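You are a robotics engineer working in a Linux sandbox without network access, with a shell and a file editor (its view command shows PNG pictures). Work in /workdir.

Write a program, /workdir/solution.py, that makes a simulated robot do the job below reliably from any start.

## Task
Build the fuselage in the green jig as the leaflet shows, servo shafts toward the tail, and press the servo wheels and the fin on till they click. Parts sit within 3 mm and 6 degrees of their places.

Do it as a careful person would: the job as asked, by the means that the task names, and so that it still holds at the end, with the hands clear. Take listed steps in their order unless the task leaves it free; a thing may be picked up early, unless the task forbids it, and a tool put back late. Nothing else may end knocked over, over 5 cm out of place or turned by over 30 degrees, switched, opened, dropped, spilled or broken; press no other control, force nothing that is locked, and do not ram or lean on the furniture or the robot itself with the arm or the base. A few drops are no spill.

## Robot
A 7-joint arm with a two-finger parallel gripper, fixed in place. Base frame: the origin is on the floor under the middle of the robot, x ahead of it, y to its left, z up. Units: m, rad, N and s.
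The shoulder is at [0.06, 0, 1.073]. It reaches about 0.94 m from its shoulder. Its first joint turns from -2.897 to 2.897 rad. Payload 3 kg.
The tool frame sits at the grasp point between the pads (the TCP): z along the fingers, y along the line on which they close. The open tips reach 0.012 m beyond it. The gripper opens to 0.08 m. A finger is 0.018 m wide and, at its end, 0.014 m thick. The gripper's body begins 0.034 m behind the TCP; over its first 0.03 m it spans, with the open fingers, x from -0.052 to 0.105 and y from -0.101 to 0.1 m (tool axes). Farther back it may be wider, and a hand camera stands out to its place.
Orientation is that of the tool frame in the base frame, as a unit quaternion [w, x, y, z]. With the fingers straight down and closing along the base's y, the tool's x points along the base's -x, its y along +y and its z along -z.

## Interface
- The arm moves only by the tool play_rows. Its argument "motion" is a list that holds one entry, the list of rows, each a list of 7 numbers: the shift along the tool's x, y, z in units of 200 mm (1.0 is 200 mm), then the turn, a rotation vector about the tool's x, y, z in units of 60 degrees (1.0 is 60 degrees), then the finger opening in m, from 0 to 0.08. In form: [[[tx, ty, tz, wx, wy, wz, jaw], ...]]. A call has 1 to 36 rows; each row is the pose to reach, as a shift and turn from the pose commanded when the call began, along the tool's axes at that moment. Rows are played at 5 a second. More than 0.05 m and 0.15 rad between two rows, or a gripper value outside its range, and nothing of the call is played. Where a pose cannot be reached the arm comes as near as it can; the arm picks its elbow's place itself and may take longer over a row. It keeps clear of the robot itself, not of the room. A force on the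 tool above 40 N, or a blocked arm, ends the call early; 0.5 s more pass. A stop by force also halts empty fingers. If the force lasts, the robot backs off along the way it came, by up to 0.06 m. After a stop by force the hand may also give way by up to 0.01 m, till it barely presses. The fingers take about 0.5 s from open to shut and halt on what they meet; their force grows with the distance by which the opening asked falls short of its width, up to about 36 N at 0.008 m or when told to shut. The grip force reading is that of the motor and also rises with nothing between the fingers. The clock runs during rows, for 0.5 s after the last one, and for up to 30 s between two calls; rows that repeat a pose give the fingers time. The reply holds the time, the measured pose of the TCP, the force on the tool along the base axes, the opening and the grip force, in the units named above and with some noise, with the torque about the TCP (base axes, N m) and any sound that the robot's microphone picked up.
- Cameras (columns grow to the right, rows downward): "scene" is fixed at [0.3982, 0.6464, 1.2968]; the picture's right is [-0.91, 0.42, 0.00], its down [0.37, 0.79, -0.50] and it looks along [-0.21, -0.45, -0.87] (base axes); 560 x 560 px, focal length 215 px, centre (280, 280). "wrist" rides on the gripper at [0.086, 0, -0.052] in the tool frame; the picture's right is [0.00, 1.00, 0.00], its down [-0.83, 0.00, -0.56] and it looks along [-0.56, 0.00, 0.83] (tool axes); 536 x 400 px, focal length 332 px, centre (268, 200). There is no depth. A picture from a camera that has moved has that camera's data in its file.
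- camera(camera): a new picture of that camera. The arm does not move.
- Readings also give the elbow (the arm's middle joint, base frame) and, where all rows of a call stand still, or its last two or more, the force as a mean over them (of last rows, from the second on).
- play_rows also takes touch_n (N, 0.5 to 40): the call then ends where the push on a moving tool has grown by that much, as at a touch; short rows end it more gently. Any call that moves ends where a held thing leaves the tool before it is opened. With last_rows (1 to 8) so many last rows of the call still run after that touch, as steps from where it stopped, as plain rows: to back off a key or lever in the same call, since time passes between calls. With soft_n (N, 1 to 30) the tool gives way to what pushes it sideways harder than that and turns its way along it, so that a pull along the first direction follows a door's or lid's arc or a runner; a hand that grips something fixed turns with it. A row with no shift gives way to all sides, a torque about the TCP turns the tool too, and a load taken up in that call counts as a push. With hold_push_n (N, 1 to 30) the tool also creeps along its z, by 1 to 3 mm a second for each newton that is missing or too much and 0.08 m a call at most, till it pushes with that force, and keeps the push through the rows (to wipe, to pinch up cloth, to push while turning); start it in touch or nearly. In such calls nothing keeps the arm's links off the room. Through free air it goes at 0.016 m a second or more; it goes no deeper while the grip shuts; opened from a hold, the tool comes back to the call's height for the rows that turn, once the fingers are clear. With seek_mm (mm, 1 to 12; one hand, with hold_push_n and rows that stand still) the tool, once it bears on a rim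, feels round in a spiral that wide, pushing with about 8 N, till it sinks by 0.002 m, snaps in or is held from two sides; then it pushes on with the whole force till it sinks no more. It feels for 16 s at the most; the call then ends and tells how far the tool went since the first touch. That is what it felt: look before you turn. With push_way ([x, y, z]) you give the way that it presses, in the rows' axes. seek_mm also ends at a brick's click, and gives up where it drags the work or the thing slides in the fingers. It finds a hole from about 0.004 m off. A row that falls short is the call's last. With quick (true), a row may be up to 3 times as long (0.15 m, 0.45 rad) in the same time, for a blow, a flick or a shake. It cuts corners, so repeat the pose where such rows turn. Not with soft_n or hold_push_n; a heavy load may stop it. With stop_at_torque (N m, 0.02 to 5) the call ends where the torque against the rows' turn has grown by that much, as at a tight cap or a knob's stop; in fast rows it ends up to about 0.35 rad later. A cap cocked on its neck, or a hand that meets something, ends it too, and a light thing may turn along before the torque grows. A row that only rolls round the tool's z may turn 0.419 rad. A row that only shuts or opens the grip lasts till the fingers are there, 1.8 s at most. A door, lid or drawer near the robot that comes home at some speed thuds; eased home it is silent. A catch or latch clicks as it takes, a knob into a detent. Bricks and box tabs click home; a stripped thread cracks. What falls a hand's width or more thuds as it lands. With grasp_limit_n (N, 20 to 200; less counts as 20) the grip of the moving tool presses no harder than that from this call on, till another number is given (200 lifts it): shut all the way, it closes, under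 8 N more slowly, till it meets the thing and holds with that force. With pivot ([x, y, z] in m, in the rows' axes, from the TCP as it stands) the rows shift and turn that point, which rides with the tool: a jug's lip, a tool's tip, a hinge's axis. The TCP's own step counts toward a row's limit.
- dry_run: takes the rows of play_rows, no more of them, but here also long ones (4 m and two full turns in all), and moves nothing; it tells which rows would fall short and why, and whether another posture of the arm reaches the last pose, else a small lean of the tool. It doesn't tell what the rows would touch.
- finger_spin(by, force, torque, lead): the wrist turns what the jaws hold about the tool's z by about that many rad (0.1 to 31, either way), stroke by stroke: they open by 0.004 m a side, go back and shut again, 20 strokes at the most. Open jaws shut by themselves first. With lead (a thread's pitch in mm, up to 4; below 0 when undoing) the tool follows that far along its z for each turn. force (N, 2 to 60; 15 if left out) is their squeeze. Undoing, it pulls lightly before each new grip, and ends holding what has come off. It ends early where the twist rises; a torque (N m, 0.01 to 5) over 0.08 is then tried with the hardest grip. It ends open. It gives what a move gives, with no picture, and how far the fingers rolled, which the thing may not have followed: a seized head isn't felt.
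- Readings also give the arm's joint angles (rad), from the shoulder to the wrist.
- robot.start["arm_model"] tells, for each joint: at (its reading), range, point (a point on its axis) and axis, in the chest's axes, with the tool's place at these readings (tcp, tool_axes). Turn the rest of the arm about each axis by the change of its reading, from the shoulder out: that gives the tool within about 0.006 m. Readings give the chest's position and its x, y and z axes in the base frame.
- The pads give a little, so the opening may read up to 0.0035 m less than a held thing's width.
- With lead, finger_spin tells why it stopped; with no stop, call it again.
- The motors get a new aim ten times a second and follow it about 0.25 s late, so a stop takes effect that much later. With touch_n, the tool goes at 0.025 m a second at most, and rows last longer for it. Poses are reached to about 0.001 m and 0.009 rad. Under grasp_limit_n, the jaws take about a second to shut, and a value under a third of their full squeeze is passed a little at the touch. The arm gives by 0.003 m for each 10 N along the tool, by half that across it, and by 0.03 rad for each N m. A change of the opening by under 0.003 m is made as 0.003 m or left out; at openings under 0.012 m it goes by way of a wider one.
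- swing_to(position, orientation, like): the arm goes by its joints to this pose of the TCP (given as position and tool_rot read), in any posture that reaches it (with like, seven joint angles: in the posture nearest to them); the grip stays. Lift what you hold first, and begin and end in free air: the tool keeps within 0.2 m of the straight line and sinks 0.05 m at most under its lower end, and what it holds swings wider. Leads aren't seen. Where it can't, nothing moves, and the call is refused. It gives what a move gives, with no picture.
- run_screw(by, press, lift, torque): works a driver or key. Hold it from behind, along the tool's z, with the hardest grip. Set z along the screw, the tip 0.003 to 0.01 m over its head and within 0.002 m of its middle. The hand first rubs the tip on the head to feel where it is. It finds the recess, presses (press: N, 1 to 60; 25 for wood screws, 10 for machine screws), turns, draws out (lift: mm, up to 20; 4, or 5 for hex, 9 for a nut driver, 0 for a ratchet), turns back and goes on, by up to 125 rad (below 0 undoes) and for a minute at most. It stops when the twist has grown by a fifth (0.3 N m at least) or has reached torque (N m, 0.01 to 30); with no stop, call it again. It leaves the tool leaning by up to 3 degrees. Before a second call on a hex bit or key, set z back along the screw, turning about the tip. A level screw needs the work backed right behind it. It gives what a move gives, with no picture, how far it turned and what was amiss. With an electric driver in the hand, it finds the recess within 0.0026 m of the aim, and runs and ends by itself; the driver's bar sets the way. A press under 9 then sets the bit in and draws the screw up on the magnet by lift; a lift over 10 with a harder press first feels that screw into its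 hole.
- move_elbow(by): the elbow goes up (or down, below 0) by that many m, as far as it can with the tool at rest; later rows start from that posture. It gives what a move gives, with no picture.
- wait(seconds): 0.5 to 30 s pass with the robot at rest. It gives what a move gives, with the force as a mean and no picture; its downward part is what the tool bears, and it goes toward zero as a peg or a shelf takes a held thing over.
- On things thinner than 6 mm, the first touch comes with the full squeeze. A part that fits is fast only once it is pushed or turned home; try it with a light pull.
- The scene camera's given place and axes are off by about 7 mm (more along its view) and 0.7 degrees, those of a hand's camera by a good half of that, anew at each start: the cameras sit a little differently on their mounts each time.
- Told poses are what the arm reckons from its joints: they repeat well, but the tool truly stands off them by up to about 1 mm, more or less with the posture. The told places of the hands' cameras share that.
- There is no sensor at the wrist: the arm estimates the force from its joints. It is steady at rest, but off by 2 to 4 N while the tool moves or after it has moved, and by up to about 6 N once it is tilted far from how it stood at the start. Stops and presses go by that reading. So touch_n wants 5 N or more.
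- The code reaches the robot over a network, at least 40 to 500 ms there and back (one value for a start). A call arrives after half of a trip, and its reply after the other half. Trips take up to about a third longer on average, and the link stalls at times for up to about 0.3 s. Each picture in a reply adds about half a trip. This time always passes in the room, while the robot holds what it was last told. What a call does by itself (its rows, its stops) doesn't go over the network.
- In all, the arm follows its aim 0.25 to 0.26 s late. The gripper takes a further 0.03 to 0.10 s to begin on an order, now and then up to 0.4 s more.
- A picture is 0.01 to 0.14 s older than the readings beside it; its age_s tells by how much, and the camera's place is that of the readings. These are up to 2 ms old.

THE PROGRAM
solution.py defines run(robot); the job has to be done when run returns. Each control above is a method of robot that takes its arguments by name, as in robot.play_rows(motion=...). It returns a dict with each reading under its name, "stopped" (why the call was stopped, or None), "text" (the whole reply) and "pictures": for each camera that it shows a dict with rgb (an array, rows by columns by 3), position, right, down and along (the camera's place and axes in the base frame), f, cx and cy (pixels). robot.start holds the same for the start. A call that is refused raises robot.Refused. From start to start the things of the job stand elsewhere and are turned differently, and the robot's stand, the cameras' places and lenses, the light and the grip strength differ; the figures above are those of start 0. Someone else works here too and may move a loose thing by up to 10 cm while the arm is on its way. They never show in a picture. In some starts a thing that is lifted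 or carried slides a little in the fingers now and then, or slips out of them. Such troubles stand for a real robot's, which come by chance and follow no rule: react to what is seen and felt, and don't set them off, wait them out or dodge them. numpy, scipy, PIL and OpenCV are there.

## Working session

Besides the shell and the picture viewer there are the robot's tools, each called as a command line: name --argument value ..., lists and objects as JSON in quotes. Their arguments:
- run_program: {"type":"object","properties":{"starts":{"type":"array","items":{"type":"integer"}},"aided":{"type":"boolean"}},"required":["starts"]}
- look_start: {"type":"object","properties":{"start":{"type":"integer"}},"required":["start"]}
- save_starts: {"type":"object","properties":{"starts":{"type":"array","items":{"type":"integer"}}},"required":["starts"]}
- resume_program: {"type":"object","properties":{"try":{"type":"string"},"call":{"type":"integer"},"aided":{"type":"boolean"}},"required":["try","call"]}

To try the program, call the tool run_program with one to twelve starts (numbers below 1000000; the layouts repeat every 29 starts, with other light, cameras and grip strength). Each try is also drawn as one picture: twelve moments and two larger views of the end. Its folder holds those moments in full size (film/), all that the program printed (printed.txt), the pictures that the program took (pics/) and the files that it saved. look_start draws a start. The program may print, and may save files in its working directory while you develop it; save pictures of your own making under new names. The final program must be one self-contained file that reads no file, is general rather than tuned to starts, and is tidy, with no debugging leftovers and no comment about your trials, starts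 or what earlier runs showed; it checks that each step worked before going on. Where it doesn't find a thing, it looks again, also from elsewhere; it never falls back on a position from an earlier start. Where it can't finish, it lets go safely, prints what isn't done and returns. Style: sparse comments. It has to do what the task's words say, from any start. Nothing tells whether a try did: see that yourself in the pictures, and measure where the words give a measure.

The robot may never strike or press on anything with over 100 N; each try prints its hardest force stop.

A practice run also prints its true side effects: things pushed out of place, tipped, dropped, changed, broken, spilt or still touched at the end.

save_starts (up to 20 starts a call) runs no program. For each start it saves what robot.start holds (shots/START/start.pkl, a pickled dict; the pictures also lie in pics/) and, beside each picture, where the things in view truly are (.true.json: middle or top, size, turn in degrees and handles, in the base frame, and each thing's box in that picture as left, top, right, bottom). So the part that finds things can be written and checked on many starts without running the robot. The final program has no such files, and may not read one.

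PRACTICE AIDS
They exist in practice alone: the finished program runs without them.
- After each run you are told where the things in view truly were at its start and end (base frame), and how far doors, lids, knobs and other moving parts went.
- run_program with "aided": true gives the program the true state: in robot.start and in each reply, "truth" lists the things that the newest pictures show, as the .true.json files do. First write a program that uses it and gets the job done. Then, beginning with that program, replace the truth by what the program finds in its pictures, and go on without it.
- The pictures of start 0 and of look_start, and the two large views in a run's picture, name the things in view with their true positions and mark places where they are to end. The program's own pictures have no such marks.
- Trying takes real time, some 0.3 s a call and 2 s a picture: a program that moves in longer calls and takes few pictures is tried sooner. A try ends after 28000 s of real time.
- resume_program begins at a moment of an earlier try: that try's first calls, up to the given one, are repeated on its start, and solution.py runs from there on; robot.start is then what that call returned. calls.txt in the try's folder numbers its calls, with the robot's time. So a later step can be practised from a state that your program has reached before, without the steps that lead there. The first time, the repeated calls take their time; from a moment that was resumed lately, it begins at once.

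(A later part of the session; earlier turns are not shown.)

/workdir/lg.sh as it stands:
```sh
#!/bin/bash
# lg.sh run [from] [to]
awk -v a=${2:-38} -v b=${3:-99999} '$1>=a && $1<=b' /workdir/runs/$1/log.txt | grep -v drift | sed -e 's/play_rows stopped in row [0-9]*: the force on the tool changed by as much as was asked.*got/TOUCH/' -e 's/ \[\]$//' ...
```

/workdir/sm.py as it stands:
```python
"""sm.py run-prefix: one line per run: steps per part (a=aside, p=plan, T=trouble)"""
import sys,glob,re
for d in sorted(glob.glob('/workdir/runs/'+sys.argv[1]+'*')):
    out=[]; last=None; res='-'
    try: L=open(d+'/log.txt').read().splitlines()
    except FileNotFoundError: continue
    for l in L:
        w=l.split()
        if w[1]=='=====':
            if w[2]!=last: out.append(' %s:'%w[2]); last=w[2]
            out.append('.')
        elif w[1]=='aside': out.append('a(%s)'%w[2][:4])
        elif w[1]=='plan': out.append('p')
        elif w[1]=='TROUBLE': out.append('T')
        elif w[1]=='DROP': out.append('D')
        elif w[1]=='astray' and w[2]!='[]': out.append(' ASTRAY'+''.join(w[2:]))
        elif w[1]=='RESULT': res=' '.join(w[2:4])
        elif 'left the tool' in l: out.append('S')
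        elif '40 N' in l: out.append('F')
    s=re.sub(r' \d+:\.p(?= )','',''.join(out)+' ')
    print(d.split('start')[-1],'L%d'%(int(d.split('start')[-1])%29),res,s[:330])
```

```bash
cd /workdir && ls && wc -l src/*.py
```

```text
__pycache__
ba.py
build.py
dev.py
ed.py
fin.py
final_032.py
hist.py
lay
lg.sh
lib0.py
meas.py
mont.py
pfit.py
pics
runs
shots
show.py
sim.py
sm.py
solution.py
src
src_015
src_020
src_028
src_029
src_031
src_032
src_033
src_034
src_035
src_036
src_037
start0
tmp
top.py
tr.py
   247 src/a_geometry.py
   121 src/b_models.py
   163 src/c_edges.py
   384 src/c_search.py
   100 src/d_jig.py
   230 src/e_arm.py
   216 src/f_parts.py
   343 src/g_bench.py
   379 src/h_plan.py
   578 src/i_build.py
    88 src/z_dev.py
  2849 total
```

```bash
cd /workdir && python3 sm.py 037 2>&1 | head -120
```

```text
203 L0 []  0:.a(boom).a(batt).a(batt).p 14:.pT.p 18:.p. 
204 L1 []  0:.a(boom).p 1:.pT.p 16:.a(hatc)ST.p 18:.p. 
205 L2 []  1:.a(rece).p 12:.p. 18:.p. 
206 L3 []  0:.a(boom).p 6:.pT.p 9:.p.. 18:.p. 
207 L4 []  1:.pST.a(rece).a(rece).p 7:.pST.p 11:.pST.a(serv)ST.a(serv).a(serv).p 16:.a(hatc).p 18:.p. 
208 L5 []  0:.pST.p 9:.pST.p 18:.p. ASTRAY['battery'] ASTRAY['battery'] 
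209 L6 []  16:.a(hatc).p 18:.p. 
210 L7 []  0:.a(boom).pT.p 1:.pT.p 8:.a(serv)FFF.p 13:.p. 18:.p. ASTRAY['receiver'] ASTRAY['receiver'] 
212 L9 []  13:.pT.p 18:.p. ASTRAY['servoplate','servo','servo','servowheel','servowheel','dowel'] 14:. 
214 L11 []  0:.a(boom).p 1:.a(rece).a(rece).p 2:.pF 16:.a(hatc).p 18:.p. 
216 L13 []  0:.a(boom).p. 7:.pTT.p 11:.pST.p 18:.p. 
218 L15 ['servo wheel',  9:.pST.p 13:.pST.T.T.T.T.T.T 
```

```bash
cd /workdir && wc -c src/*.py && W=170 ./lg.sh 037_start218 | tail -70
```

```text
  9621 src/a_geometry.py
  5347 src/b_models.py
  8253 src/c_edges.py
 21932 src/c_search.py
  5611 src/d_jig.py
 10695 src/e_arm.py
 13509 src/f_parts.py
 17974 src/g_bench.py
 21790 src/h_plan.py
 28433 src/i_build.py
  5625 src/z_dev.py
148790 total
1491 find servo wheel (603.2 407.8 10.5|-113.1 0 90.0) .27 -.01 .27 11
1496 find servo wheel (647.2 309.1 0|123.5 0 0) .13 .01 .13 1
1496 find servo wheel (376.2 -217.0 2.6|153.1 3.8 39.8) .19 -.00 .18 12
1504 find servo wheel (533.1 -141.9 14.5|21.1 0 90.0) .25 .25 .35 2
1543 find dowel (409.9 -80.7 19.7|-89.9 16.2 .3) .70 .68 .97 11
1543 find dowel (410.1 -120.6 20.0|-89.9 -14.7 -.3) .68 .62 .92 11
1543 find tailplane (422.6 -187.3 13.7|85.7 -.7 .4) .73 .57 .96 11
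1543 find fin (599.8 115.2 4.2|-.4 0 .1) .59 .50 .79 11
1543 find hatch (467.5 199.5 4.9|-85.7 -.8 -.2) .63 .49 .82 11
1543 find servo wheel (220.7 -176.2 14.5|-91.5 0 90.0) .27 .00 .26 11
1543 find servo wheel (-38.0 389.4 9.0|115.6 0 180.0) .24 -.01 .23 25
1543 flipped
1543 find servo wheel (20.7 -175.9 16.5|-104.1 2.2 -167.9) .20 -.09 .17 25
1551 find servo wheel (112.3 -259.4 10.5|95.0 0 90.0) .38 .00 .38 2
1551 flipped
1551 find servo wheel (452.6 -120.4 9.0|11.4 0 180.0) .21 .04 .23 27
1559 find servo wheel (659.3 -126.2 4.0|-34.1 0 0) .21 .21 .30 2
1595 find dowel (410.0 -80.7 20.3|-90.1 25.3 -.2) .70 .63 .95 11
1595 find dowel (409.5 -120.7 20.1|-90.1 -23.1 .2) .69 .61 .93 11
1595 find tailplane (422.8 -187.3 13.7|85.9 -.3 -.1) .70 .54 .91 11
1595 find fin (599.7 115.1 4.0|-.2 .1 .1) .59 .38 .74 11
1595 find hatch (467.5 199.2 5.0|-85.8 -.7 -.1) .61 .35 .75 11
1595 flipped
1595 find servo wheel (321.4 -50.7 26.5|-92.3 90.0 179.5) .21 -.43 .03 11
1595 find servo wheel (18.3 -179.2 0|48.1 0 0) .14 .00 .14 40
1604 find servo wheel (333.5 -167.3 0|43.3 0 0) .41 -.11 .37 2
1604 find servo wheel (-220.3 385.4 10.5|90.5 0 90.0) .22 .00 .22 42
1604 flipped
1604 find servo wheel (-221.4 383.5 9.0|20.1 0 -180.0) .18 .00 .18 42
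1647 find dowel (410.4 -80.7 19.6|90.1 19.1 .6) .62 .59 .85 11
1647 find dowel (411.5 -120.8 18.7|-90.0 -14.3 -.3) .61 .53 .82 11
1647 find tailplane (422.6 -187.4 14.3|85.5 -2.9 .7) .66 .65 .92 11
1647 find fin (599.8 115.2 4.2|-.1 0 .2) .59 .44 .77 11
1647 find hatch (467.4 198.9 5.0|-85.9 .3 -.3) .66 .44 .84 11
1647 find servo wheel (365.4 185.9 87.4|-115.5 39.8 -20.9) .36 .28 .48 11
1647 TROUBLE the servo wheel was not found 
1648 ===== 13 servo wheel clock 2977.60 cpu 660.62 real 2272.64
1657 flipped
1657 find servo wheel (366.2 178.1 96.9|13.8 5.8 -132.5) .37 -.00 .37 2
1668 find servo wheel (448.4 -62.7 0|-14.9 0 0) .46 -.03 .44 5
1676 find servo wheel (395.9 205.9 -1.2|88.6 -2.1 0) .24 .01 .24 2
1676 find servo wheel (222.9 -111.8 10.5|-179.0 0 90.0) .41 .11 .44 7
1682 find servo wheel (5.8 -42.5 26.5|-90.9 -90.0 172.4) .34 .34 .48 2
1690 find servo wheel (38.3 125.8 0|-159.5 0 0) .27 -.03 .24 2
1729 find dowel (410.0 -80.7 19.8|90.1 -16.2 -.2) .70 .67 .96 11
1729 find dowel (409.9 -120.7 20.0|90.2 15.1 .3) .67 .62 .92 11
1729 find tailplane (422.7 -187.3 13.7|85.6 -.7 .5) .73 .57 .96 11
1729 find fin (599.8 115.2 4.2|-.4 -.1 .2) .59 .49 .79 11
1729 find hatch (467.5 199.4 4.9|-85.7 -.8 -.3) .63 .49 .83 11
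1729 flipped
1729 find servo wheel (-2.9 -51.2 26.5|-48.4 0 -90.0) .34 -.33 .21 11
1729 find servo wheel (-182.8 -230.0 0|-96.0 0 0) .34 -.02 .33 22
1736 find servo wheel (-214.8 61.4 0|-10.1 0 0) .20 .00 .20 2
1736 find servo wheel (-192.0 -249.0 0|-140.5 0 0) .23 .01 .23 24
1742 find servo wheel (-191.9 -249.2 0|-140.7 0 0) .24 .02 .24 2
1742 find servo wheel (-190.5 -248.2 10.5|-84.1 0 90.0) .21 .01 .21 26
1750 find servo wheel (-191.1 -247.2 10.5|-80.3 0 90.0) .30 .00 .31 2
1787 find dowel (409.1 -80.6 19.4|-89.9 16.8 .3) .66 .65 .92 11
1787 find dowel (409.2 -120.7 20.0|-90.1 -22.8 .3) .69 .61 .93 11
1787 find tailplane (422.8 -187.4 13.7|85.9 -.4 -.1) .70 .54 .91 11
1787 find fin (599.7 115.1 4.1|-.1 0 .1) .59 .39 .74 11
1787 find hatch (467.6 199.3 5.0|-85.9 -.8 -.2) .60 .36 .74 11
1787 find servo wheel (683.6 115.4 0|6.6 0 0) .18 .01 .18 11
1787 find servo wheel (455.3 -103.3 4.0|-88.6 .2 54.3) .32 -.01 .31 39
1794 find servo wheel (455.6 -103.0 4.6|-79.4 8.6 49.5) .36 -.01 .35 2
1794 find servo wheel (455.4 -103.0 5.2|-84.2 1.4 53.4) .33 -.02 .32 41
1803 find servo wheel (535.6 43.4 4.0|-154.6 0 0) .16 .16 .23 2
1803 find servo wheel (452.5 -107.0 0|-74.0 0 0) .20 -.08 .17 43
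1803 TROUBLE the servo wheel was not found 
1803 RESULT ['servo wheel', 'dowel', 'dowel', 'hatch', 'tailplane', 'fin']
```

```bash
cd /workdir && cat src/i_build.py
```

```text
# ---------------------------------------------------------------- building

SQUARING = ((252, 68), (39, 63))
DOWEL_ON_SIDE = 85
BODY = (*FORMERS, 'side', 'servo plate', 'servo', 'servo wheel')
NEEDS_SQUARE = ('boom', 'servo plate', 'dowel', 'hatch')


def in_hand(part, tool, grasped, clues, others):
    """Where a held part is, and whether it has slid since it was grasped. A dowel pivots easily between the pads."""
    shape, pivots = part.shape, part.axis == 1

    def sighting(T, sink=0.25, pitch=3 if pivots else 0.4):
        prior = tool_prior(inv(tool) @ T, (0.3, 0.6, sink), (0.5, pitch, 0.5))
        return Sighting(shape, T, clues, others, prior, (4, 2.5, 2.5) if pivots else (6, 4, 2.5), held=True)

    def slides(pitches):
        poses = np.array([shift(*-drop * upward(tool)) @ tool @ turn(EY, pitch) @ grasped
                          for drop in np.arange(-6, 30) for pitch in pitches])
        return poses[np.argsort(-Scorer(shape, clues, 0.7, 1500)(poses))[:4]]

    firm = sighting(tool @ grasped)
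    slid = max((sighting(T, 1) for T in slides([0])), key=lambda s: s.quality)
    log('  firm', firm.edges, firm.colours, 'slid', slid.edges, slid.colours, apart(firm.pose, slid.pose)[0])  # dev
    if slid.edges > firm.edges + 0.1 and slid.colours > firm.colours - 0.1:
        firm = slid
    if firm.edges < 0.35:
        slid = max((sighting(T, 1, 2) for T in slides(range(-45, 46, 3))), key=lambda s: s.quality)
        log('  pivot', slid.edges, slid.colours, apart(firm.pose, slid.pose))  # dev
        if slid.edges > firm.edges + 0.2 and slid.colours > max(firm.colours - 0.1, 0):
            firm = slid
    if pivots: log('  slant', adjoint(grasped) @ difference(tool @ grasped, firm.pose))  # dev
    if pivots and (np.array(apart(tool @ grasped, firm.pose)) < (2.7, 3.2)).all():
        # Its slant shows only in its width, so a small change in that is not believed.
        return sighting(tool @ grasped, 0.1, 0.05).pose, False
    return firm.pose, max(apart(tool @ grasped, firm.pose)) > 2


class Fitting:
    """The last few centimetres of the held part's way home."""

    def __init__(self, bench, way):
        self.bench, self.arm, self.part, self.way = bench, bench.arm, bench.held, way
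        self.level, self.pitch = self.part.axis == 1, 0
        tree, self.bases = cKDTree(self.part.cloud(self.part.goal)), {}
        for base in bench.parts:
            if base.placed and base.name in self.part.rests_on:
                points = base.shape.cloud[tree.query(base.cloud(base.goal))[0] < 3]
                if len(points):
                    self.bases[base] = points.mean(0)

    def offsets(self):
        """How far the parts that hold this one are off their goals, where they hold it."""
        offsets = [apply(b.pose, p) - apply(b.goal, p) for b, p in self.bases.items()] or [np.zeros(3)]
        return np.array(offsets) * (1, 1, not self.level)

    def short_of(self, distance):
        # A dowel that comes in low jams in its hole, so it is aimed a little high.
        place = shift(*self.offsets().mean(0) + 0.4 * EZ * self.level - distance * self.way)
        return place @ self.part.goal @ inv(self.bench.hold) @ turn(EY, self.pitch)

    def missing(self):
        return self.way @ (self.short_of(0) - self.bench.tool)[:3, 3]

    def line_up(self):
        bench, travel = self.bench, self.part.travel
        for looks in range(5):
            if bench.sight(self.bases):
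                bench.glide(shift(z=15) @ self.short_of(travel + 9))
            elif not bench.glide(self.short_of(travel + (2 if looks else 9))):
                bench.rise(15)
            elif looks:
                log('lined up', difference(self.short_of(travel + 2), bench.tool))  # dev
                return
        raise Trouble(f'the {self.part.name} cannot be lined up')

    def push(self, distance, force=9, pace=1.2):
        path = [self.short_of(d) for d in (self.missing() - 0.8, distance)]
        if self.arm.follow([self.bench.told(T) for T in path], pace, touch_n=force) and self.missing() > distance + 0.8:
            self.bench.glide(shift(*self.way * (distance - self.missing())) @ self.bench.tool, 20)
        self.bench.mind_grip()
        log('pushed', self.missing(), self.arm.force, difference(self.short_of(0), self.bench.tool))  # dev

    def bear_down(self, force, **options):
        way = list(map(float, self.way @ self.bench.tool[:3, :3]))
        aim = self.arm.aim if options else self.bench.told(self.short_of(self.missing()))
        self.arm.play([aim] * 5, hold_push_n=force, push_way=way, **options)
        self.bench.mind_grip()
        log('bore', force, options, self.missing(), self.arm.force, difference(self.short_of(0), self.bench.tool))  # dev

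    def lower(self):
        short = 2.3 if self.part.clicks else 1.5
        self.push(-2.7)
        if self.missing() > short:
            self.bench.sight()
        if self.missing() > short:
            self.bear_down(10 if self.part.clicks else 12, seek_mm=3)
            self.bear_down(3)
        travel = self.part.travel
        return self.missing() <= (min(travel - 1, 6) if self.part.clicks else np.clip(travel - 5, short, 5))

    def press(self):
        """Pushes harder and harder till the part clicks, then eases off."""
        snaps, forces = self.arm.snaps, []
        down = self.lower()
        for force in (15, 20, 25, 30, 30) if down else ():
            if self.arm.snaps == snaps:
                self.bear_down(force)
                forces.append(force)
        for force in [*forces[-3::-2], 4]:
            self.bear_down(force)
        self.part.clicked = self.arm.snaps > snaps
        return down or self.part.clicked

    def set_slant(self):
        """Sinks the hand with the dowel's tip on top of the near side. That pivots the dowel to a known slant."""
        bench, over = self.bench, self.short_of(70)
        bench.rise(21)
        if not bench.glide(shift(z=21) @ over, 7, 4):
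            raise Trouble('the dowel met something')
        bench.glide(shift(z=7.5) @ over, 12, 2)
        self.arm.rest()
        dowel = bench.tool @ bench.hold
        pivot = apply(dowel, -41 * self.way)
        lift = math.atan2(DOWEL_ON_SIDE - pivot[2], abs(pivot[1]) - 32.5) - math.asin(dowel[2, :3] @ self.way)
        log('slant', lift / DEG, self.arm.force)  # dev
        pivoted = pose(pivot, rotation(lift * np.cross(self.way, EZ))) @ shift(*-pivot) @ dowel
        bench.hold = bench.grasped = inv(bench.tool) @ pivoted
        bench.rise(3)
        bench.glide(shift(*-22 * self.way) @ bench.tool, 10, 5)
        bench.glide(self.short_of(90), 10, 4)

    def enter(self, before, after, changes=(0,)):
        """Goes a little way into a hole and looks whether that has pushed the sides along."""
        for change in changes:
            self.pitch += change
            self.push(before, pace=3)
            self.bench.sight(self.bases)
            earlier = self.offsets()
            self.push(after)
            stuck = self.missing() > after + 2
            pivoted = self.bench.sight(self.bases, 2.5) and after > 50
            log('entered', stuck, pivoted, self.offsets() - earlier)  # dev
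            if not (stuck or pivoted) and ((self.offsets() - earlier) @ self.way).max() < 3:
                return True
            self.withdraw(before + 4)
            self.bench.sight(self.bases, 2.5)
        self.pitch = 0
        return False

    def thread(self):
        self.set_slant()
        if not (self.enter(88, 68) and self.enter(23, 10, (0, -0.9, 1.7, -2.5))):
            return False
        self.push(self.offsets().mean(0) @ self.way)
        return self.missing() < 3

    def withdraw(self, distance):
        ease = 0.6 * EZ * self.level
        path = [shift(*ease - self.way * back) @ self.bench.tool for back in (1, distance - self.missing())]
        self.arm.follow([self.bench.told(T) for T in path], 2, touch_n=20)
        self.bench.mind_grip()


class Handler(Bench):
    """Takes hold of parts, and puts them in or down."""

    def feel_down(self, goal, beyond, way=-EZ):
        """The slow end of a move that may end on something. Tells whether it did."""
        return not self.glide(shift(*beyond * way) @ goal, 7 if beyond else 10, 2)

    def grasp(self, part, hold, views):
        self.arm.set_jaw(hold.opening)
        grasp, width = part.pose @ hold.twin @ hold.grip.tool, hold.grip.width
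        self.failures.append(grasp)
        self.travel(shift(*30 * upward(grasp)) @ grasp)
        view, others = self.look(), self.bodies(part)
        now = Sighting(part.shape, part.pose, self.clues([view], part), others, stiffness(0.7, 1))
        log('pre-grasp', now.edges, now.colours, difference(part.pose, now.pose))  # dev
        if now.quality < 0.35 and not np.allclose(part.doubted, grasp[:3, 3], atol=6):
            note('moved', self, [view], part)  # dev
            part.doubted = self.failures.pop()[:3, 3]
            raise Trouble(f'the {part.name} has moved')
        part.pose = Fit(part.shape, part.pose, [*views, view], others, part.prior + stiffness(2, 2), (4, 2.5)).pose
        note('pre-grasp', self, [view], part)  # dev
        grasp = part.pose @ hold.twin @ hold.grip.tool
        up = upward(grasp)
        room = self.room(part)
        low = max(room.gap([grasp], finger_points(jaw), 0)[0] for jaw in (width, hold.opening)) < 2
        if not self.glide(shift(*18 * up) @ grasp):
            raise Trouble(f'the hand met something by the {part.name}')
        touched = self.feel_down(grasp, 5 * low, -up)
        high = up @ (self.tool - grasp)[:3, 3]
        log('down', low, touched, self.tool[2, 3], self.arm.force, difference(self.tool, grasp))  # dev
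        if high > 2.5:
            raise Trouble(f'the fingers met something by the {part.name}')
        if touched or low:
            self.glide(shift(*max(0.9, -high - 1.2) * up) @ self.tool, 20)
        x, _, z, _, pitch, _ = difference(self.tool, grasp)
        self.arm.set_jaw(0)
        self.arm.rest()
        log('gripped', self.arm.width, width, self.arm.force, difference(self.tool, grasp))  # dev
        fouled = hold.rough and room.gap([self.tool], finger_points(self.arm.width - 1), 0)[0] < -2
        least, most = (0.7, width + 6) if hold.rough else (max(width - 4, 0.7), width + 1.5)
        if fouled or not least < self.arm.width < most:
            self.arm.set_jaw(hold.opening)
            raise Trouble(f'the grip on the {part.name} failed')
        self.failures.pop()
        self.held, self.least_width = part, 0.5 if hold.rough else max(self.arm.width - 3, 0.5)
        self.hold = self.grasped = pose((x, 0, z), rotation(pitch * EY)) @ inv(hold.grip.tool)
        self.taken = Plan(hold, self.tool @ self.hold, hold.opening, 0, part.pose)

    def sight(self, bases=(), play=0.5):
        """Measures the held part in the hand, and those that it is to rest on. Tells whether it slid."""
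        part, view = self.held, self.look()
        tool = self.tool
        part.pose, slid = in_hand(part, tool, self.grasped, self.clues([view]), self.bodies())
        log('in hand', slid, adjoint(self.hold) @ difference(tool @ self.grasped, part.pose))  # dev
        self.hold = inv(tool) @ part.pose
        if slid:
            self.grasped = self.hold
        for base in bases:
            others = self.bodies(base) + [(part.shape, part.pose)]
            fit = Fit(base.shape, base.pose, [view], others, stiffness((0.5, play, 0.2), (0.6 * play, 0.3, 0.3)), (8 * play, 2.5))
            base.pose = fit.pose
            log('base', base.name, fit.score, difference(base.goal, base.pose))  # dev
        note('sight', self, [view], part)  # dev
        return slid

    def seat(self, plan):
        part = self.held
        fitting = Fitting(self, part.way(plan.hold.grip))
        insert = fitting.press if part.clicks else fitting.thread if part.axis == 1 else fitting.lower
        self.failures.append(fitting.short_of(0))
        self.travel(shift(z=13) @ fitting.short_of(part.travel + 9))
        for _ in range(3):
            fitting.line_up()
            if insert():
                self.failures.pop()
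                self.centre()
                return self.release(plan.opening)
            fitting.withdraw(part.travel + 12)
        raise Trouble(f'the {part.name} does not go in')

    def centre(self):
        """Takes up the play that the held part, and all that it sits in, has in the jig."""
        for _ in range(2):
            middle = self.held.shape.middle
            off = (apply(self.held.goal, middle) - apply(self.tool @ self.hold, middle)) * (1, 1, 0)
            log('centre', off)  # dev
            if np.linalg.norm(off) < 1 or not self.glide(shift(*off) @ self.tool, 8, 1):
                return

    def release(self, opening):
        self.held.pose, self.held = self.tool @ self.hold, None
        self.arm.set_jaw(opening)
        if self.tool[2, 2] > -0.9:
            self.glide(self.tool @ shift(z=-BACK_OUT))
        self.rise(30)

    def set_down(self, plan):
        part = self.held
        self.failures.append(plan.target @ inv(self.hold))
        self.travel(shift(z=25) @ plan.target @ inv(self.hold))
        self.failures.pop()
        self.sight()
        self.glide(shift(z=15) @ plan.target @ inv(self.hold))
        self.feel_down(plan.target @ inv(self.hold), 5)
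        log('set down', difference(plan.target, self.tool @ self.hold))  # dev
        self.release(plan.opening)
        part.pose = plan.rest

    def let_go(self):
        """Frees the hand after a step that went wrong. What it holds is parked, or put back where it was."""
        for attempt in range(3):
            try:
                if self.held:
                    self.set_down(attempt < 2 and Planner(self, self.held).parking([self.taken.hold]) or self.taken)
                if attempt:
                    self.glide(shift(*20 * turn(EZ, 180 * attempt)[:3, 1] - 2 * EZ) @ self.tool, 7, 3)
                return self.rise(30 * (self.tool[2, 3] < 110))
            except Exception as trouble:
                log('TROUBLE again', trouble)  # dev
                print('Setback:', trouble)
        if self.held:
            self.arm.follow([self.told(shift(z=-self.tool[2, 3]) @ self.tool)], 3, touch_n=7)
            self.held.pose, self.held = self.tool @ self.hold, None
            self.arm.set_jaw(self.arm.width + 14)
            self.arm.follow([self.told(shift(z=40) @ self.tool)], touch_n=20)

    def upright_tool(self, position, yaws):
        """The easiest pose with the fingers down at a place."""
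        tools = np.array([shift(*position) @ turn(EZ, yaw) @ DOWN for yaw in yaws])
        return tools[(self.effort(tools) + 9 * (self.room().gap(tools, PALM.cloud, 4) < 2)).argmin()]

    def thumb(self, part):
        """Presses a part that has not clicked yet with the shut fingertips."""
        cloud = part.cloud()
        top = cloud[cloud[:, 2] > cloud[:, 2].max() - 1].mean(0)
        tool = self.upright_tool(top + TIP * EZ, range(0, 360, 45))
        self.arm.set_jaw(0)
        self.travel(shift(z=8) @ tool)
        self.feel_down(tool, 4)
        snaps = self.arm.snaps
        for force in (15, 20, 25, 30, 30):
            if self.arm.snaps == snaps:
                self.arm.play([self.told(shift(z=self.tool[2, 3] - tool[2, 3]) @ tool)] * 5, hold_push_n=force)
        self.arm.follow([self.told(shift(z=40) @ self.tool)], 8)
        part.clicked = self.arm.snaps > snaps

    def square(self):
        """Shuts the jaws to the fuselage's width at both ends, which stands its sides up and centres it."""
        for x, z in SQUARING:
            tool = self.upright_tool((x, 0, z), (0, 180))
            self.arm.set_jaw(80)
            self.travel(shift(z=35) @ tool)
            self.look()
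            for y in (0, 2.5, -2.5):
                self.glide(shift(0, y, 20) @ tool)
                if self.glide(shift(y=y) @ tool, 7, 2):
                    for left, jaw in enumerate((76, 72.5, 69, 65.5), -3):
                        self.arm.set_jaw(jaw)
                        if y:
                            self.glide(shift(y=-y * left / 3) @ tool, 10, 1)
                    log('squared', x, y, self.arm.width, self.arm.force)  # dev
                    break
            self.arm.set_jaw(80)
            self.rise(35)
        for part in self.parts:
            if part.placed and part.name in BODY:
                x, _, z = apply(part.pose, part.shape.middle) - apply(part.goal, part.shape.middle)
                part.pose = shift(x, 0, z) @ part.goal

    def even_dowels(self):
        """Pushes the dowels to the middle from either side, each with the edge of one finger."""
        self.square()
        self.arm.set_jaw(42)
        for sign in (-1, 1):
            tool = self.upright_tool((135, sign * 59.4, 76), (90, -90))
            self.travel(shift(0, sign * 22, 30) @ tool)
            self.look()
            if self.glide(shift(y=sign * 22) @ tool, 7):
                self.glide(tool, 7, 2)
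                log('evened', difference(tool, self.tool), self.arm.force)  # dev
            self.glide(shift(y=sign * 6) @ self.tool, 20)
            self.rise(35)
        for part in self.parts:
            if part.axis == 1 and part.seated():
                part.pose = part.goal


class Builder(Handler):
    """Takes the parts one by one and puts them in their places."""

    def remeasure(self, part, views):
        """Finds a part near its place, trying the ways in which it has play. Tells whether it is seen."""
        clues, others = best_views(self.clues(views, part), part.shape, part.pose), self.bodies(part)
        guesses, prior = [part.pose] + [shift(y=y) @ part.goal for y in (-2.5, 0, 2.5)], stiffness(1.5, 2)
        if part.name == 'side':
            guesses += [T @ turn(EX, -4 * np.sign(part.goal[1, 3])) for T in guesses[1:]]
        if part.axis == 1:
            guesses, prior = [shift(0, y, -0.5) @ part.goal for y in range(-15, 16, 3)], stiffness((0.5, 1.5, 0.2), 0.5)
        seen = max((Sighting(part.shape, T, clues, others, prior) for T in guesses), key=lambda s: s.quality)
        part.pose = part.tidy(seen.pose)
        log('check', part.name, seen.edges, seen.colours, difference(part.goal, part.pose))  # dev
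        return seen.found

    def check(self, part):
        """Tells whether the part is seen in its place."""
        views = [self.look()]
        self.aim_camera(part.marks(part.goal), 160 + 0.35 * part.size, 0, 0 if part.axis == 1 else 40, part)
        views.append(self.look())
        found = self.remeasure(part, views)
        note('check', self, views, part)  # dev
        return found and part.within(2.2, 4.5)

    def nudge(self, part, views):
        """Shifts a part that sits a little off, without lifting it."""
        hold = min(Planner(self, part).holds(part.grips), key=lambda h: h.cost, default=None)
        if hold is None:
            raise Trouble(f'the {part.name} cannot be gripped')
        self.grasp(part, hold, views)
        self.centre()
        self.release(hold.opening)

    def carry(self, part, plan, views):
        """Takes the part to the plan's target, which is its place or one on the way there."""
        home = np.allclose(plan.target, part.goal)
        wedged = Planner(self, part).wedged()
        log('plan' if home else 'aside', part.name, plan.target, plan.hold.grip.tool, plan.hold.grip.width, plan.hold.opening, plan.opening, plan.hold.rough, plan.hold.way, plan.hold.cost, plan.cost)  # dev
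        self.grasp(part, plan.hold, views)
        if part.threaded():
            self.unthread()
        elif plan.hold.way is not None:
            self.draw_out(plan.hold.way, wedged)
        self.rise(25)
        if home:
            self.seat(plan)
            if part.axis == 1:
                self.even_dowels()
            part.placed = self.check(part) and part.clicked == part.clicks
        else:
            self.set_down(plan)

    def unthread(self):
        """Draws the held dowel out of its hole, along its own axis."""
        outward = np.sign(self.tool[1, 3])
        axis = self.held.pose[:3, 1] * outward * np.sign(self.held.pose[1, 1])
        inner = (outward * self.held.cloud()[:, 1]).min()
        self.glide(shift(*axis * (52 - inner) / abs(axis[1])) @ self.tool, 20, 2)

    def draw_out(self, way, wedged):
        """Draws the held part sideways; a wedged one with a steady pull, for as long as it follows."""
        start, direction, gone = self.tool, unit(way), [0.0]
        if self.glide(shift(*way) @ start, 12, 2):
            return
        if not wedged:
            self.release(self.taken.opening)
            raise Trouble('there is no way out for the part')
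        while gone[-1] < np.linalg.norm(way) + 2 and (len(gone) < 6 or gone[-1] > gone[-5] + 0.3):
            rows = [self.told(shift(*gone[-1] * direction - 2 * EZ) @ start)] * 36
            self.arm.play(rows, hold_push_n=30, push_way=list(map(float, direction @ start[:3, :3])))
            self.mind_grip()
            gone.append(direction @ (self.tool - start)[:3, 3])
            log('loose', gone[-1], self.arm.force, self.arm.width, difference(start, self.tool))  # dev

    def drag(self, part, plan):
        self.arm.set_jaw(0)
        self.failures.append(plan.tool)
        self.travel(shift(z=15) @ plan.tool)
        self.feel_down(plan.tool, 6)
        log('drag', part.name, plan.tool, plan.target, plan.cost, difference(plan.tool, self.tool), self.arm.force)  # dev
        if self.tool[2, 3] > plan.tool[2, 3] + 2:
            raise Trouble(f'the fingers met something by the {part.name}')
        start = self.tool
        press = dict(hold_push_n=8, push_way=list(map(float, -EZ @ start[:3, :3])))
        self.arm.play([self.arm.aim] * 5, **press)
        self.arm.follow([self.told(plan.target @ inv(part.pose) @ self.tool)], 4, **press)
        log('dragged', (self.tool - start)[:3, 3], self.arm.force)  # dev
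        part.pose = shift(*(self.tool - start)[:2, 3]) @ part.pose
        self.rise(30)

    def move_aside(self, part):
        views = self.inspect(part)
        plan = Planner(self, part).staging()
        return self.carry(part, plan, views) if plan else self.make_room(part, views)

    def make_room(self, part, views):
        """Where none of a part's own grips fits: pinches it anyhow, or moves a loose thing that is in the way."""
        planner, tree = Planner(self, part), cKDTree(part.cloud()[:, :2])
        pinch = planner.parking(planner.pinches())
        distances = {other: tree.query(other.cloud()[::9, :2])[0].min() for other in self.known(part) if not other.placed}
        for other in sorted(distances, key=distances.get)[:0 if pinch and pinch.hold.cost < 5 else 4]:
            planner = Planner(self, part, other)
            if distances[other] < 110 and (planner.direct() or planner.staging() or not pinch and planner.pinches(2)):
                if Planner(self, other).staging():
                    return self.move_aside(other)
        if not pinch:
            raise Trouble(f'the {part.name} cannot be gripped')
        self.carry(part, pinch, views)

    def in_the_way(self, part):
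        """The loose parts that lie on this one, or where an earlier part has to go."""
        below, blockers = Room([part.cloud()]), []
        for other in self.known(part):
            points = other.cloud()[::3]
            under = below.height(points, 1)
            covers = (under > 0).sum() > 3 and np.median((points[:, 2] - under)[under > 0]) > 0
            sites = [p.cloud(p.goal) for p in self.parts[:self.parts.index(other)] if not p.placed]
            high = [(site, points[points[:, 2] > site[:, 2].min() - 4]) for site in sites]
            if not other.placed and (covers or any(
                    (cKDTree(site[:, :2]).query(mine[:, :2])[0] < 6).any() for site, mine in high)):
                blockers.append(other)
        return blockers

    def shut_in(self, part):
        """The loose parts that the hand gets at now, but not once this one is in its place."""
        site, later = cKDTree(part.cloud(part.goal)[:, :2]), self.parts.index(part) + 1
        near = [p for p in self.known(part) if not p.placed and site.query(p.cloud()[::9, :2])[0].min() < 90]
        planners = [Planner(self, p, built=later) for p in near]
        return [p.part for p in planners if (p.covered() or not p.all_holds()) and Planner(self, p.part).staging()]

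    def advance(self, part):
        """One step toward having the part in its place."""
        for other in self.parts:
            if other.dropped and other is not part:
                self.inspect(other)
        blockers = part.pose is not None and self.in_the_way(part) or self.shut_in(part)
        if blockers:
            return self.move_aside(max(blockers, key=lambda p: p.cloud()[:, 2].min()))
        views = self.inspect(part)
        if part.seated():
            if part.clicks and not part.clicked:
                self.thumb(part)
            elif part.axis == 1:
                self.even_dowels()
                part.placed = self.check(part)
            elif part.within(2.2, 5):
                part.placed = True
            else:
                self.nudge(part, views)
            return
        planner = Planner(self, part)
        plan = planner.direct()
        misfit = part.error()[0] < 25 and part.name in NEEDS_SQUARE
        if plan is None or plan.cost > 7 or misfit:
            detour = min(filter(None, (planner.staging(), planner.dragging())), key=lambda way: way.cost, default=None)
            plan = detour if detour and (plan is None or misfit or detour.cost < plan.cost - 1) else plan
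        if plan is None:
            return self.make_room(part, views)
        if isinstance(plan, Drag):
            return self.drag(part, plan)
        if part.name in NEEDS_SQUARE and np.allclose(plan.target, part.goal) and not misfit:
            self.square()
        self.carry(part, plan, views)

    def attempt(self, step, *arguments):
        """Runs a step, and frees the hand if it goes wrong. Tells whether it worked."""
        try:
            step(*arguments)
            return True
        except Exception as trouble:
            log('TROUBLE', trouble, '' if isinstance(trouble, Trouble) else traceback.format_exc())  # dev
            print('Setback:', trouble)
            self.setbacks += 1
            self.let_go()
            return False

    def place(self, part):
        self.setbacks = 0
        for _ in range(16):
            if part.placed or self.setbacks > 6:
                break
            checkpoint(self, part)  # dev
            self.attempt(self.advance, part)
        return part.placed

    def review(self):
        """Looks over the whole fuselage and returns the parts that are out of place."""
        views = self.views(REVIEW)
        for part in self.parts:
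            self.remeasure(part, views)
        note('review', self, views, part)  # dev
        return [part for part in self.parts if not part.within(2.2, 4.5)]

    def build(self):
        """Builds the fuselage, and returns the parts that are not in their places."""
        if not all(self.place(part) for part in self.parts):
            return [part for part in self.parts if not part.placed]
        checkpoint(self, self.parts[-1])  # dev
        for _ in range(3):
            astray = self.review()
            log('astray', [p.name for p in astray])  # dev
            if not astray:
                return []
            if any(part.name in BODY for part in astray):
                self.attempt(self.square)
            for part in astray:
                if part.name in ('dowel', 'hatch', 'fin', 'tailplane'):
                    part.placed = False
                    self.place(part)
        return [part for part in self.review() if not part.within(3, 6)]


def run(robot):
    builder = restore(robot) or Builder(robot)  # dev
    if dev_build(builder): return  # dev
    try:
        builder.take_stock(builder.find_jig())
        missing = builder.build()
    except Exception as trouble:
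        print('Stopped:', trouble)
        missing = [part for part in builder.parts if not part.placed]
        builder.let_go()
    builder.attempt(builder.rise, 200 - builder.tool[2, 3])
    print('Not done: ' + ', '.join(part.name for part in missing) if missing else 'The fuselage is built.')
```

```bash
cd /workdir && W=190 ./lg.sh 037_start218 | grep -n "===== 13" | head -3; W=190 ./lg.sh 037_start218 | awk '/===== 13/{c++} c>=1' | head -40; ls runs/037_start218 | head -20; tail -30 runs/037_start218/printed.txt
```

```text
255:644 ===== 13 servo wheel clock 1134.90 cpu 75.57 real 823.03
264:667 ===== 13 servo wheel clock 1183.10 cpu 78.66 real 849.73
300:846 ===== 13 servo wheel clock 1493.40 cpu 176.33 real 1100.26
644 ===== 13 servo wheel clock 1134.90 cpu 75.57 real 823.03
651 find servo wheel (627.3 -53.7 4.0|-161.8 0 0) .86 .86 1.20 2
651 plan servo wheel (230.5 -17.0 74.0|0 0 0) (0 0 15.2|-120.0 0 -180.0) 21 35.00 35.00 False None .98 .98
656 pre-grasp .80 .80 [-.1 -.1 0|.2 .2 0]
658 down False False 19.43 [1.0, -.5, -1.5] [-.1 -.1 .2|.1 -.1 0]
660 gripped 19.20 21 [1.1, -.8, -1.8] [-.1 .1 .2|.1 -.1 0]
664 !! play_rows the held thing left the tool 
665 !! play_rows  thud
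665 TROUBLE the servo wheel slipped out of the fingers 
667 ===== 13 servo wheel clock 1183.10 cpu 78.66 real 849.73
674 find servo wheel (180.7 145.5 9.0|-73.0 0 -180.0) .40 .01 .40 2
685 find servo wheel (364.9 -103.3 0|83.5 0 0) .32 -.05 .30 5
691 find servo wheel (527.4 -49.3 9.0|-73.5 0 -180.0) .35 .25 .40 2
691 find servo wheel (519.1 -74.5 0|90.2 0 0) .31 -.07 .28 7
697 find servo wheel (485.4 133.8 0|.9 0 0) .36 -.00 .36 2
736 find dowel (410.0 -80.7 19.7|90.1 -15.7 -.3) .70 .68 .97 11
736 find dowel (410.2 -120.7 19.6|90.0 -17.6 .2) .68 .61 .92 11
736 find tailplane (422.7 -187.3 13.5|85.7 -.6 .4) .73 .57 .96 11
736 find fin (599.8 115.2 4.2|-.3 0 .1) .59 .49 .79 11
736 find hatch (467.4 199.4 5.0|-85.8 -.9 -.3) .64 .49 .84 11
736 find servo wheel (421.4 -144.4 0|-2.8 0 0) .17 -.00 .16 11
736 find servo wheel (-46.2 346.6 0|-142.8 0 0) .13 .01 .13 20
743 find servo wheel (-27.2 235.2 10.5|100.6 0 -90.0) .18 .00 .18 2
743 find servo wheel (0 434.8 .3|22.2 1.6 -7.1) .36 .02 .37 22
743 find servo wheel (.1 435.6 -.2|96.2 7.2 0) .35 .02 .35 22
780 find dowel (408.8 -80.7 19.9|-90.0 25.6 .4) .69 .64 .95 11
780 find dowel (409.2 -120.7 19.9|-90.2 -22.9 .5) .69 .61 .94 11
780 find tailplane (422.8 -187.4 13.8|85.8 -.3 -.1) .70 .54 .92 11
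780 find fin (599.7 115.2 4.0|-.1 .1 .1) .58 .39 .74 11
780 find hatch (467.5 199.2 5.1|-85.9 -.8 -.1) .61 .35 .75 11
780 find servo wheel (674.5 95.4 0|-67.3 0 0) .16 .05 .18 11
780 find servo wheel (365.5 -103.6 0|3.0 0 0) .24 -.04 .23 33
786 find servo wheel (536.4 -54.4 14.5|12.9 0 90.0) .29 .29 .41 2
786 find servo wheel (674.1 -32.9 0|154.2 0 0) .17 .01 .18 35
793 flipped
793 find servo wheel (706.1 -148.4 9.0|-136.8 0 -180.0) .25 -.00 .25 2
793 find servo wheel (18.1 -130.3 10.5|86.7 0 90.0) .17 -.02 .16 37
802 find servo wheel (18.8 -128.5 14.5|88.8 0 90.0) .25 .04 .27 2
845 find dowel (410.2 -80.7 19.9|90.3 25.0 .9) .64 .60 .88 11
845 find dowel (411.2 -120.7 19.0|-89.9 -22.7 -.6) .61 .51 .81 11
calls.txt
film
film.png
log.txt
notes.pkl
pics
printed.txt
solution.py
state0041.pkl
state0078.pkl
state0121.pkl
state0157.pkl
state0193.pkl
state0231.pkl
state0269.pkl
state0305.pkl
state0342.pkl
state0406.pkl
state0459.pkl
state0527.pkl
Setback: the servo plate slipped out of the fingers
Setback: the servo wheel slipped out of the fingers
Setback: the servo wheel was not found
Setback: the servo wheel was not found
Setback: the servo wheel was not found
Setback: the servo wheel was not found
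Setback: the servo wheel was not found
Setback: the servo wheel was not found
RESULT ['servo wheel', 'dowel', 'dowel', 'hatch', 'tailplane', 'fin']
```

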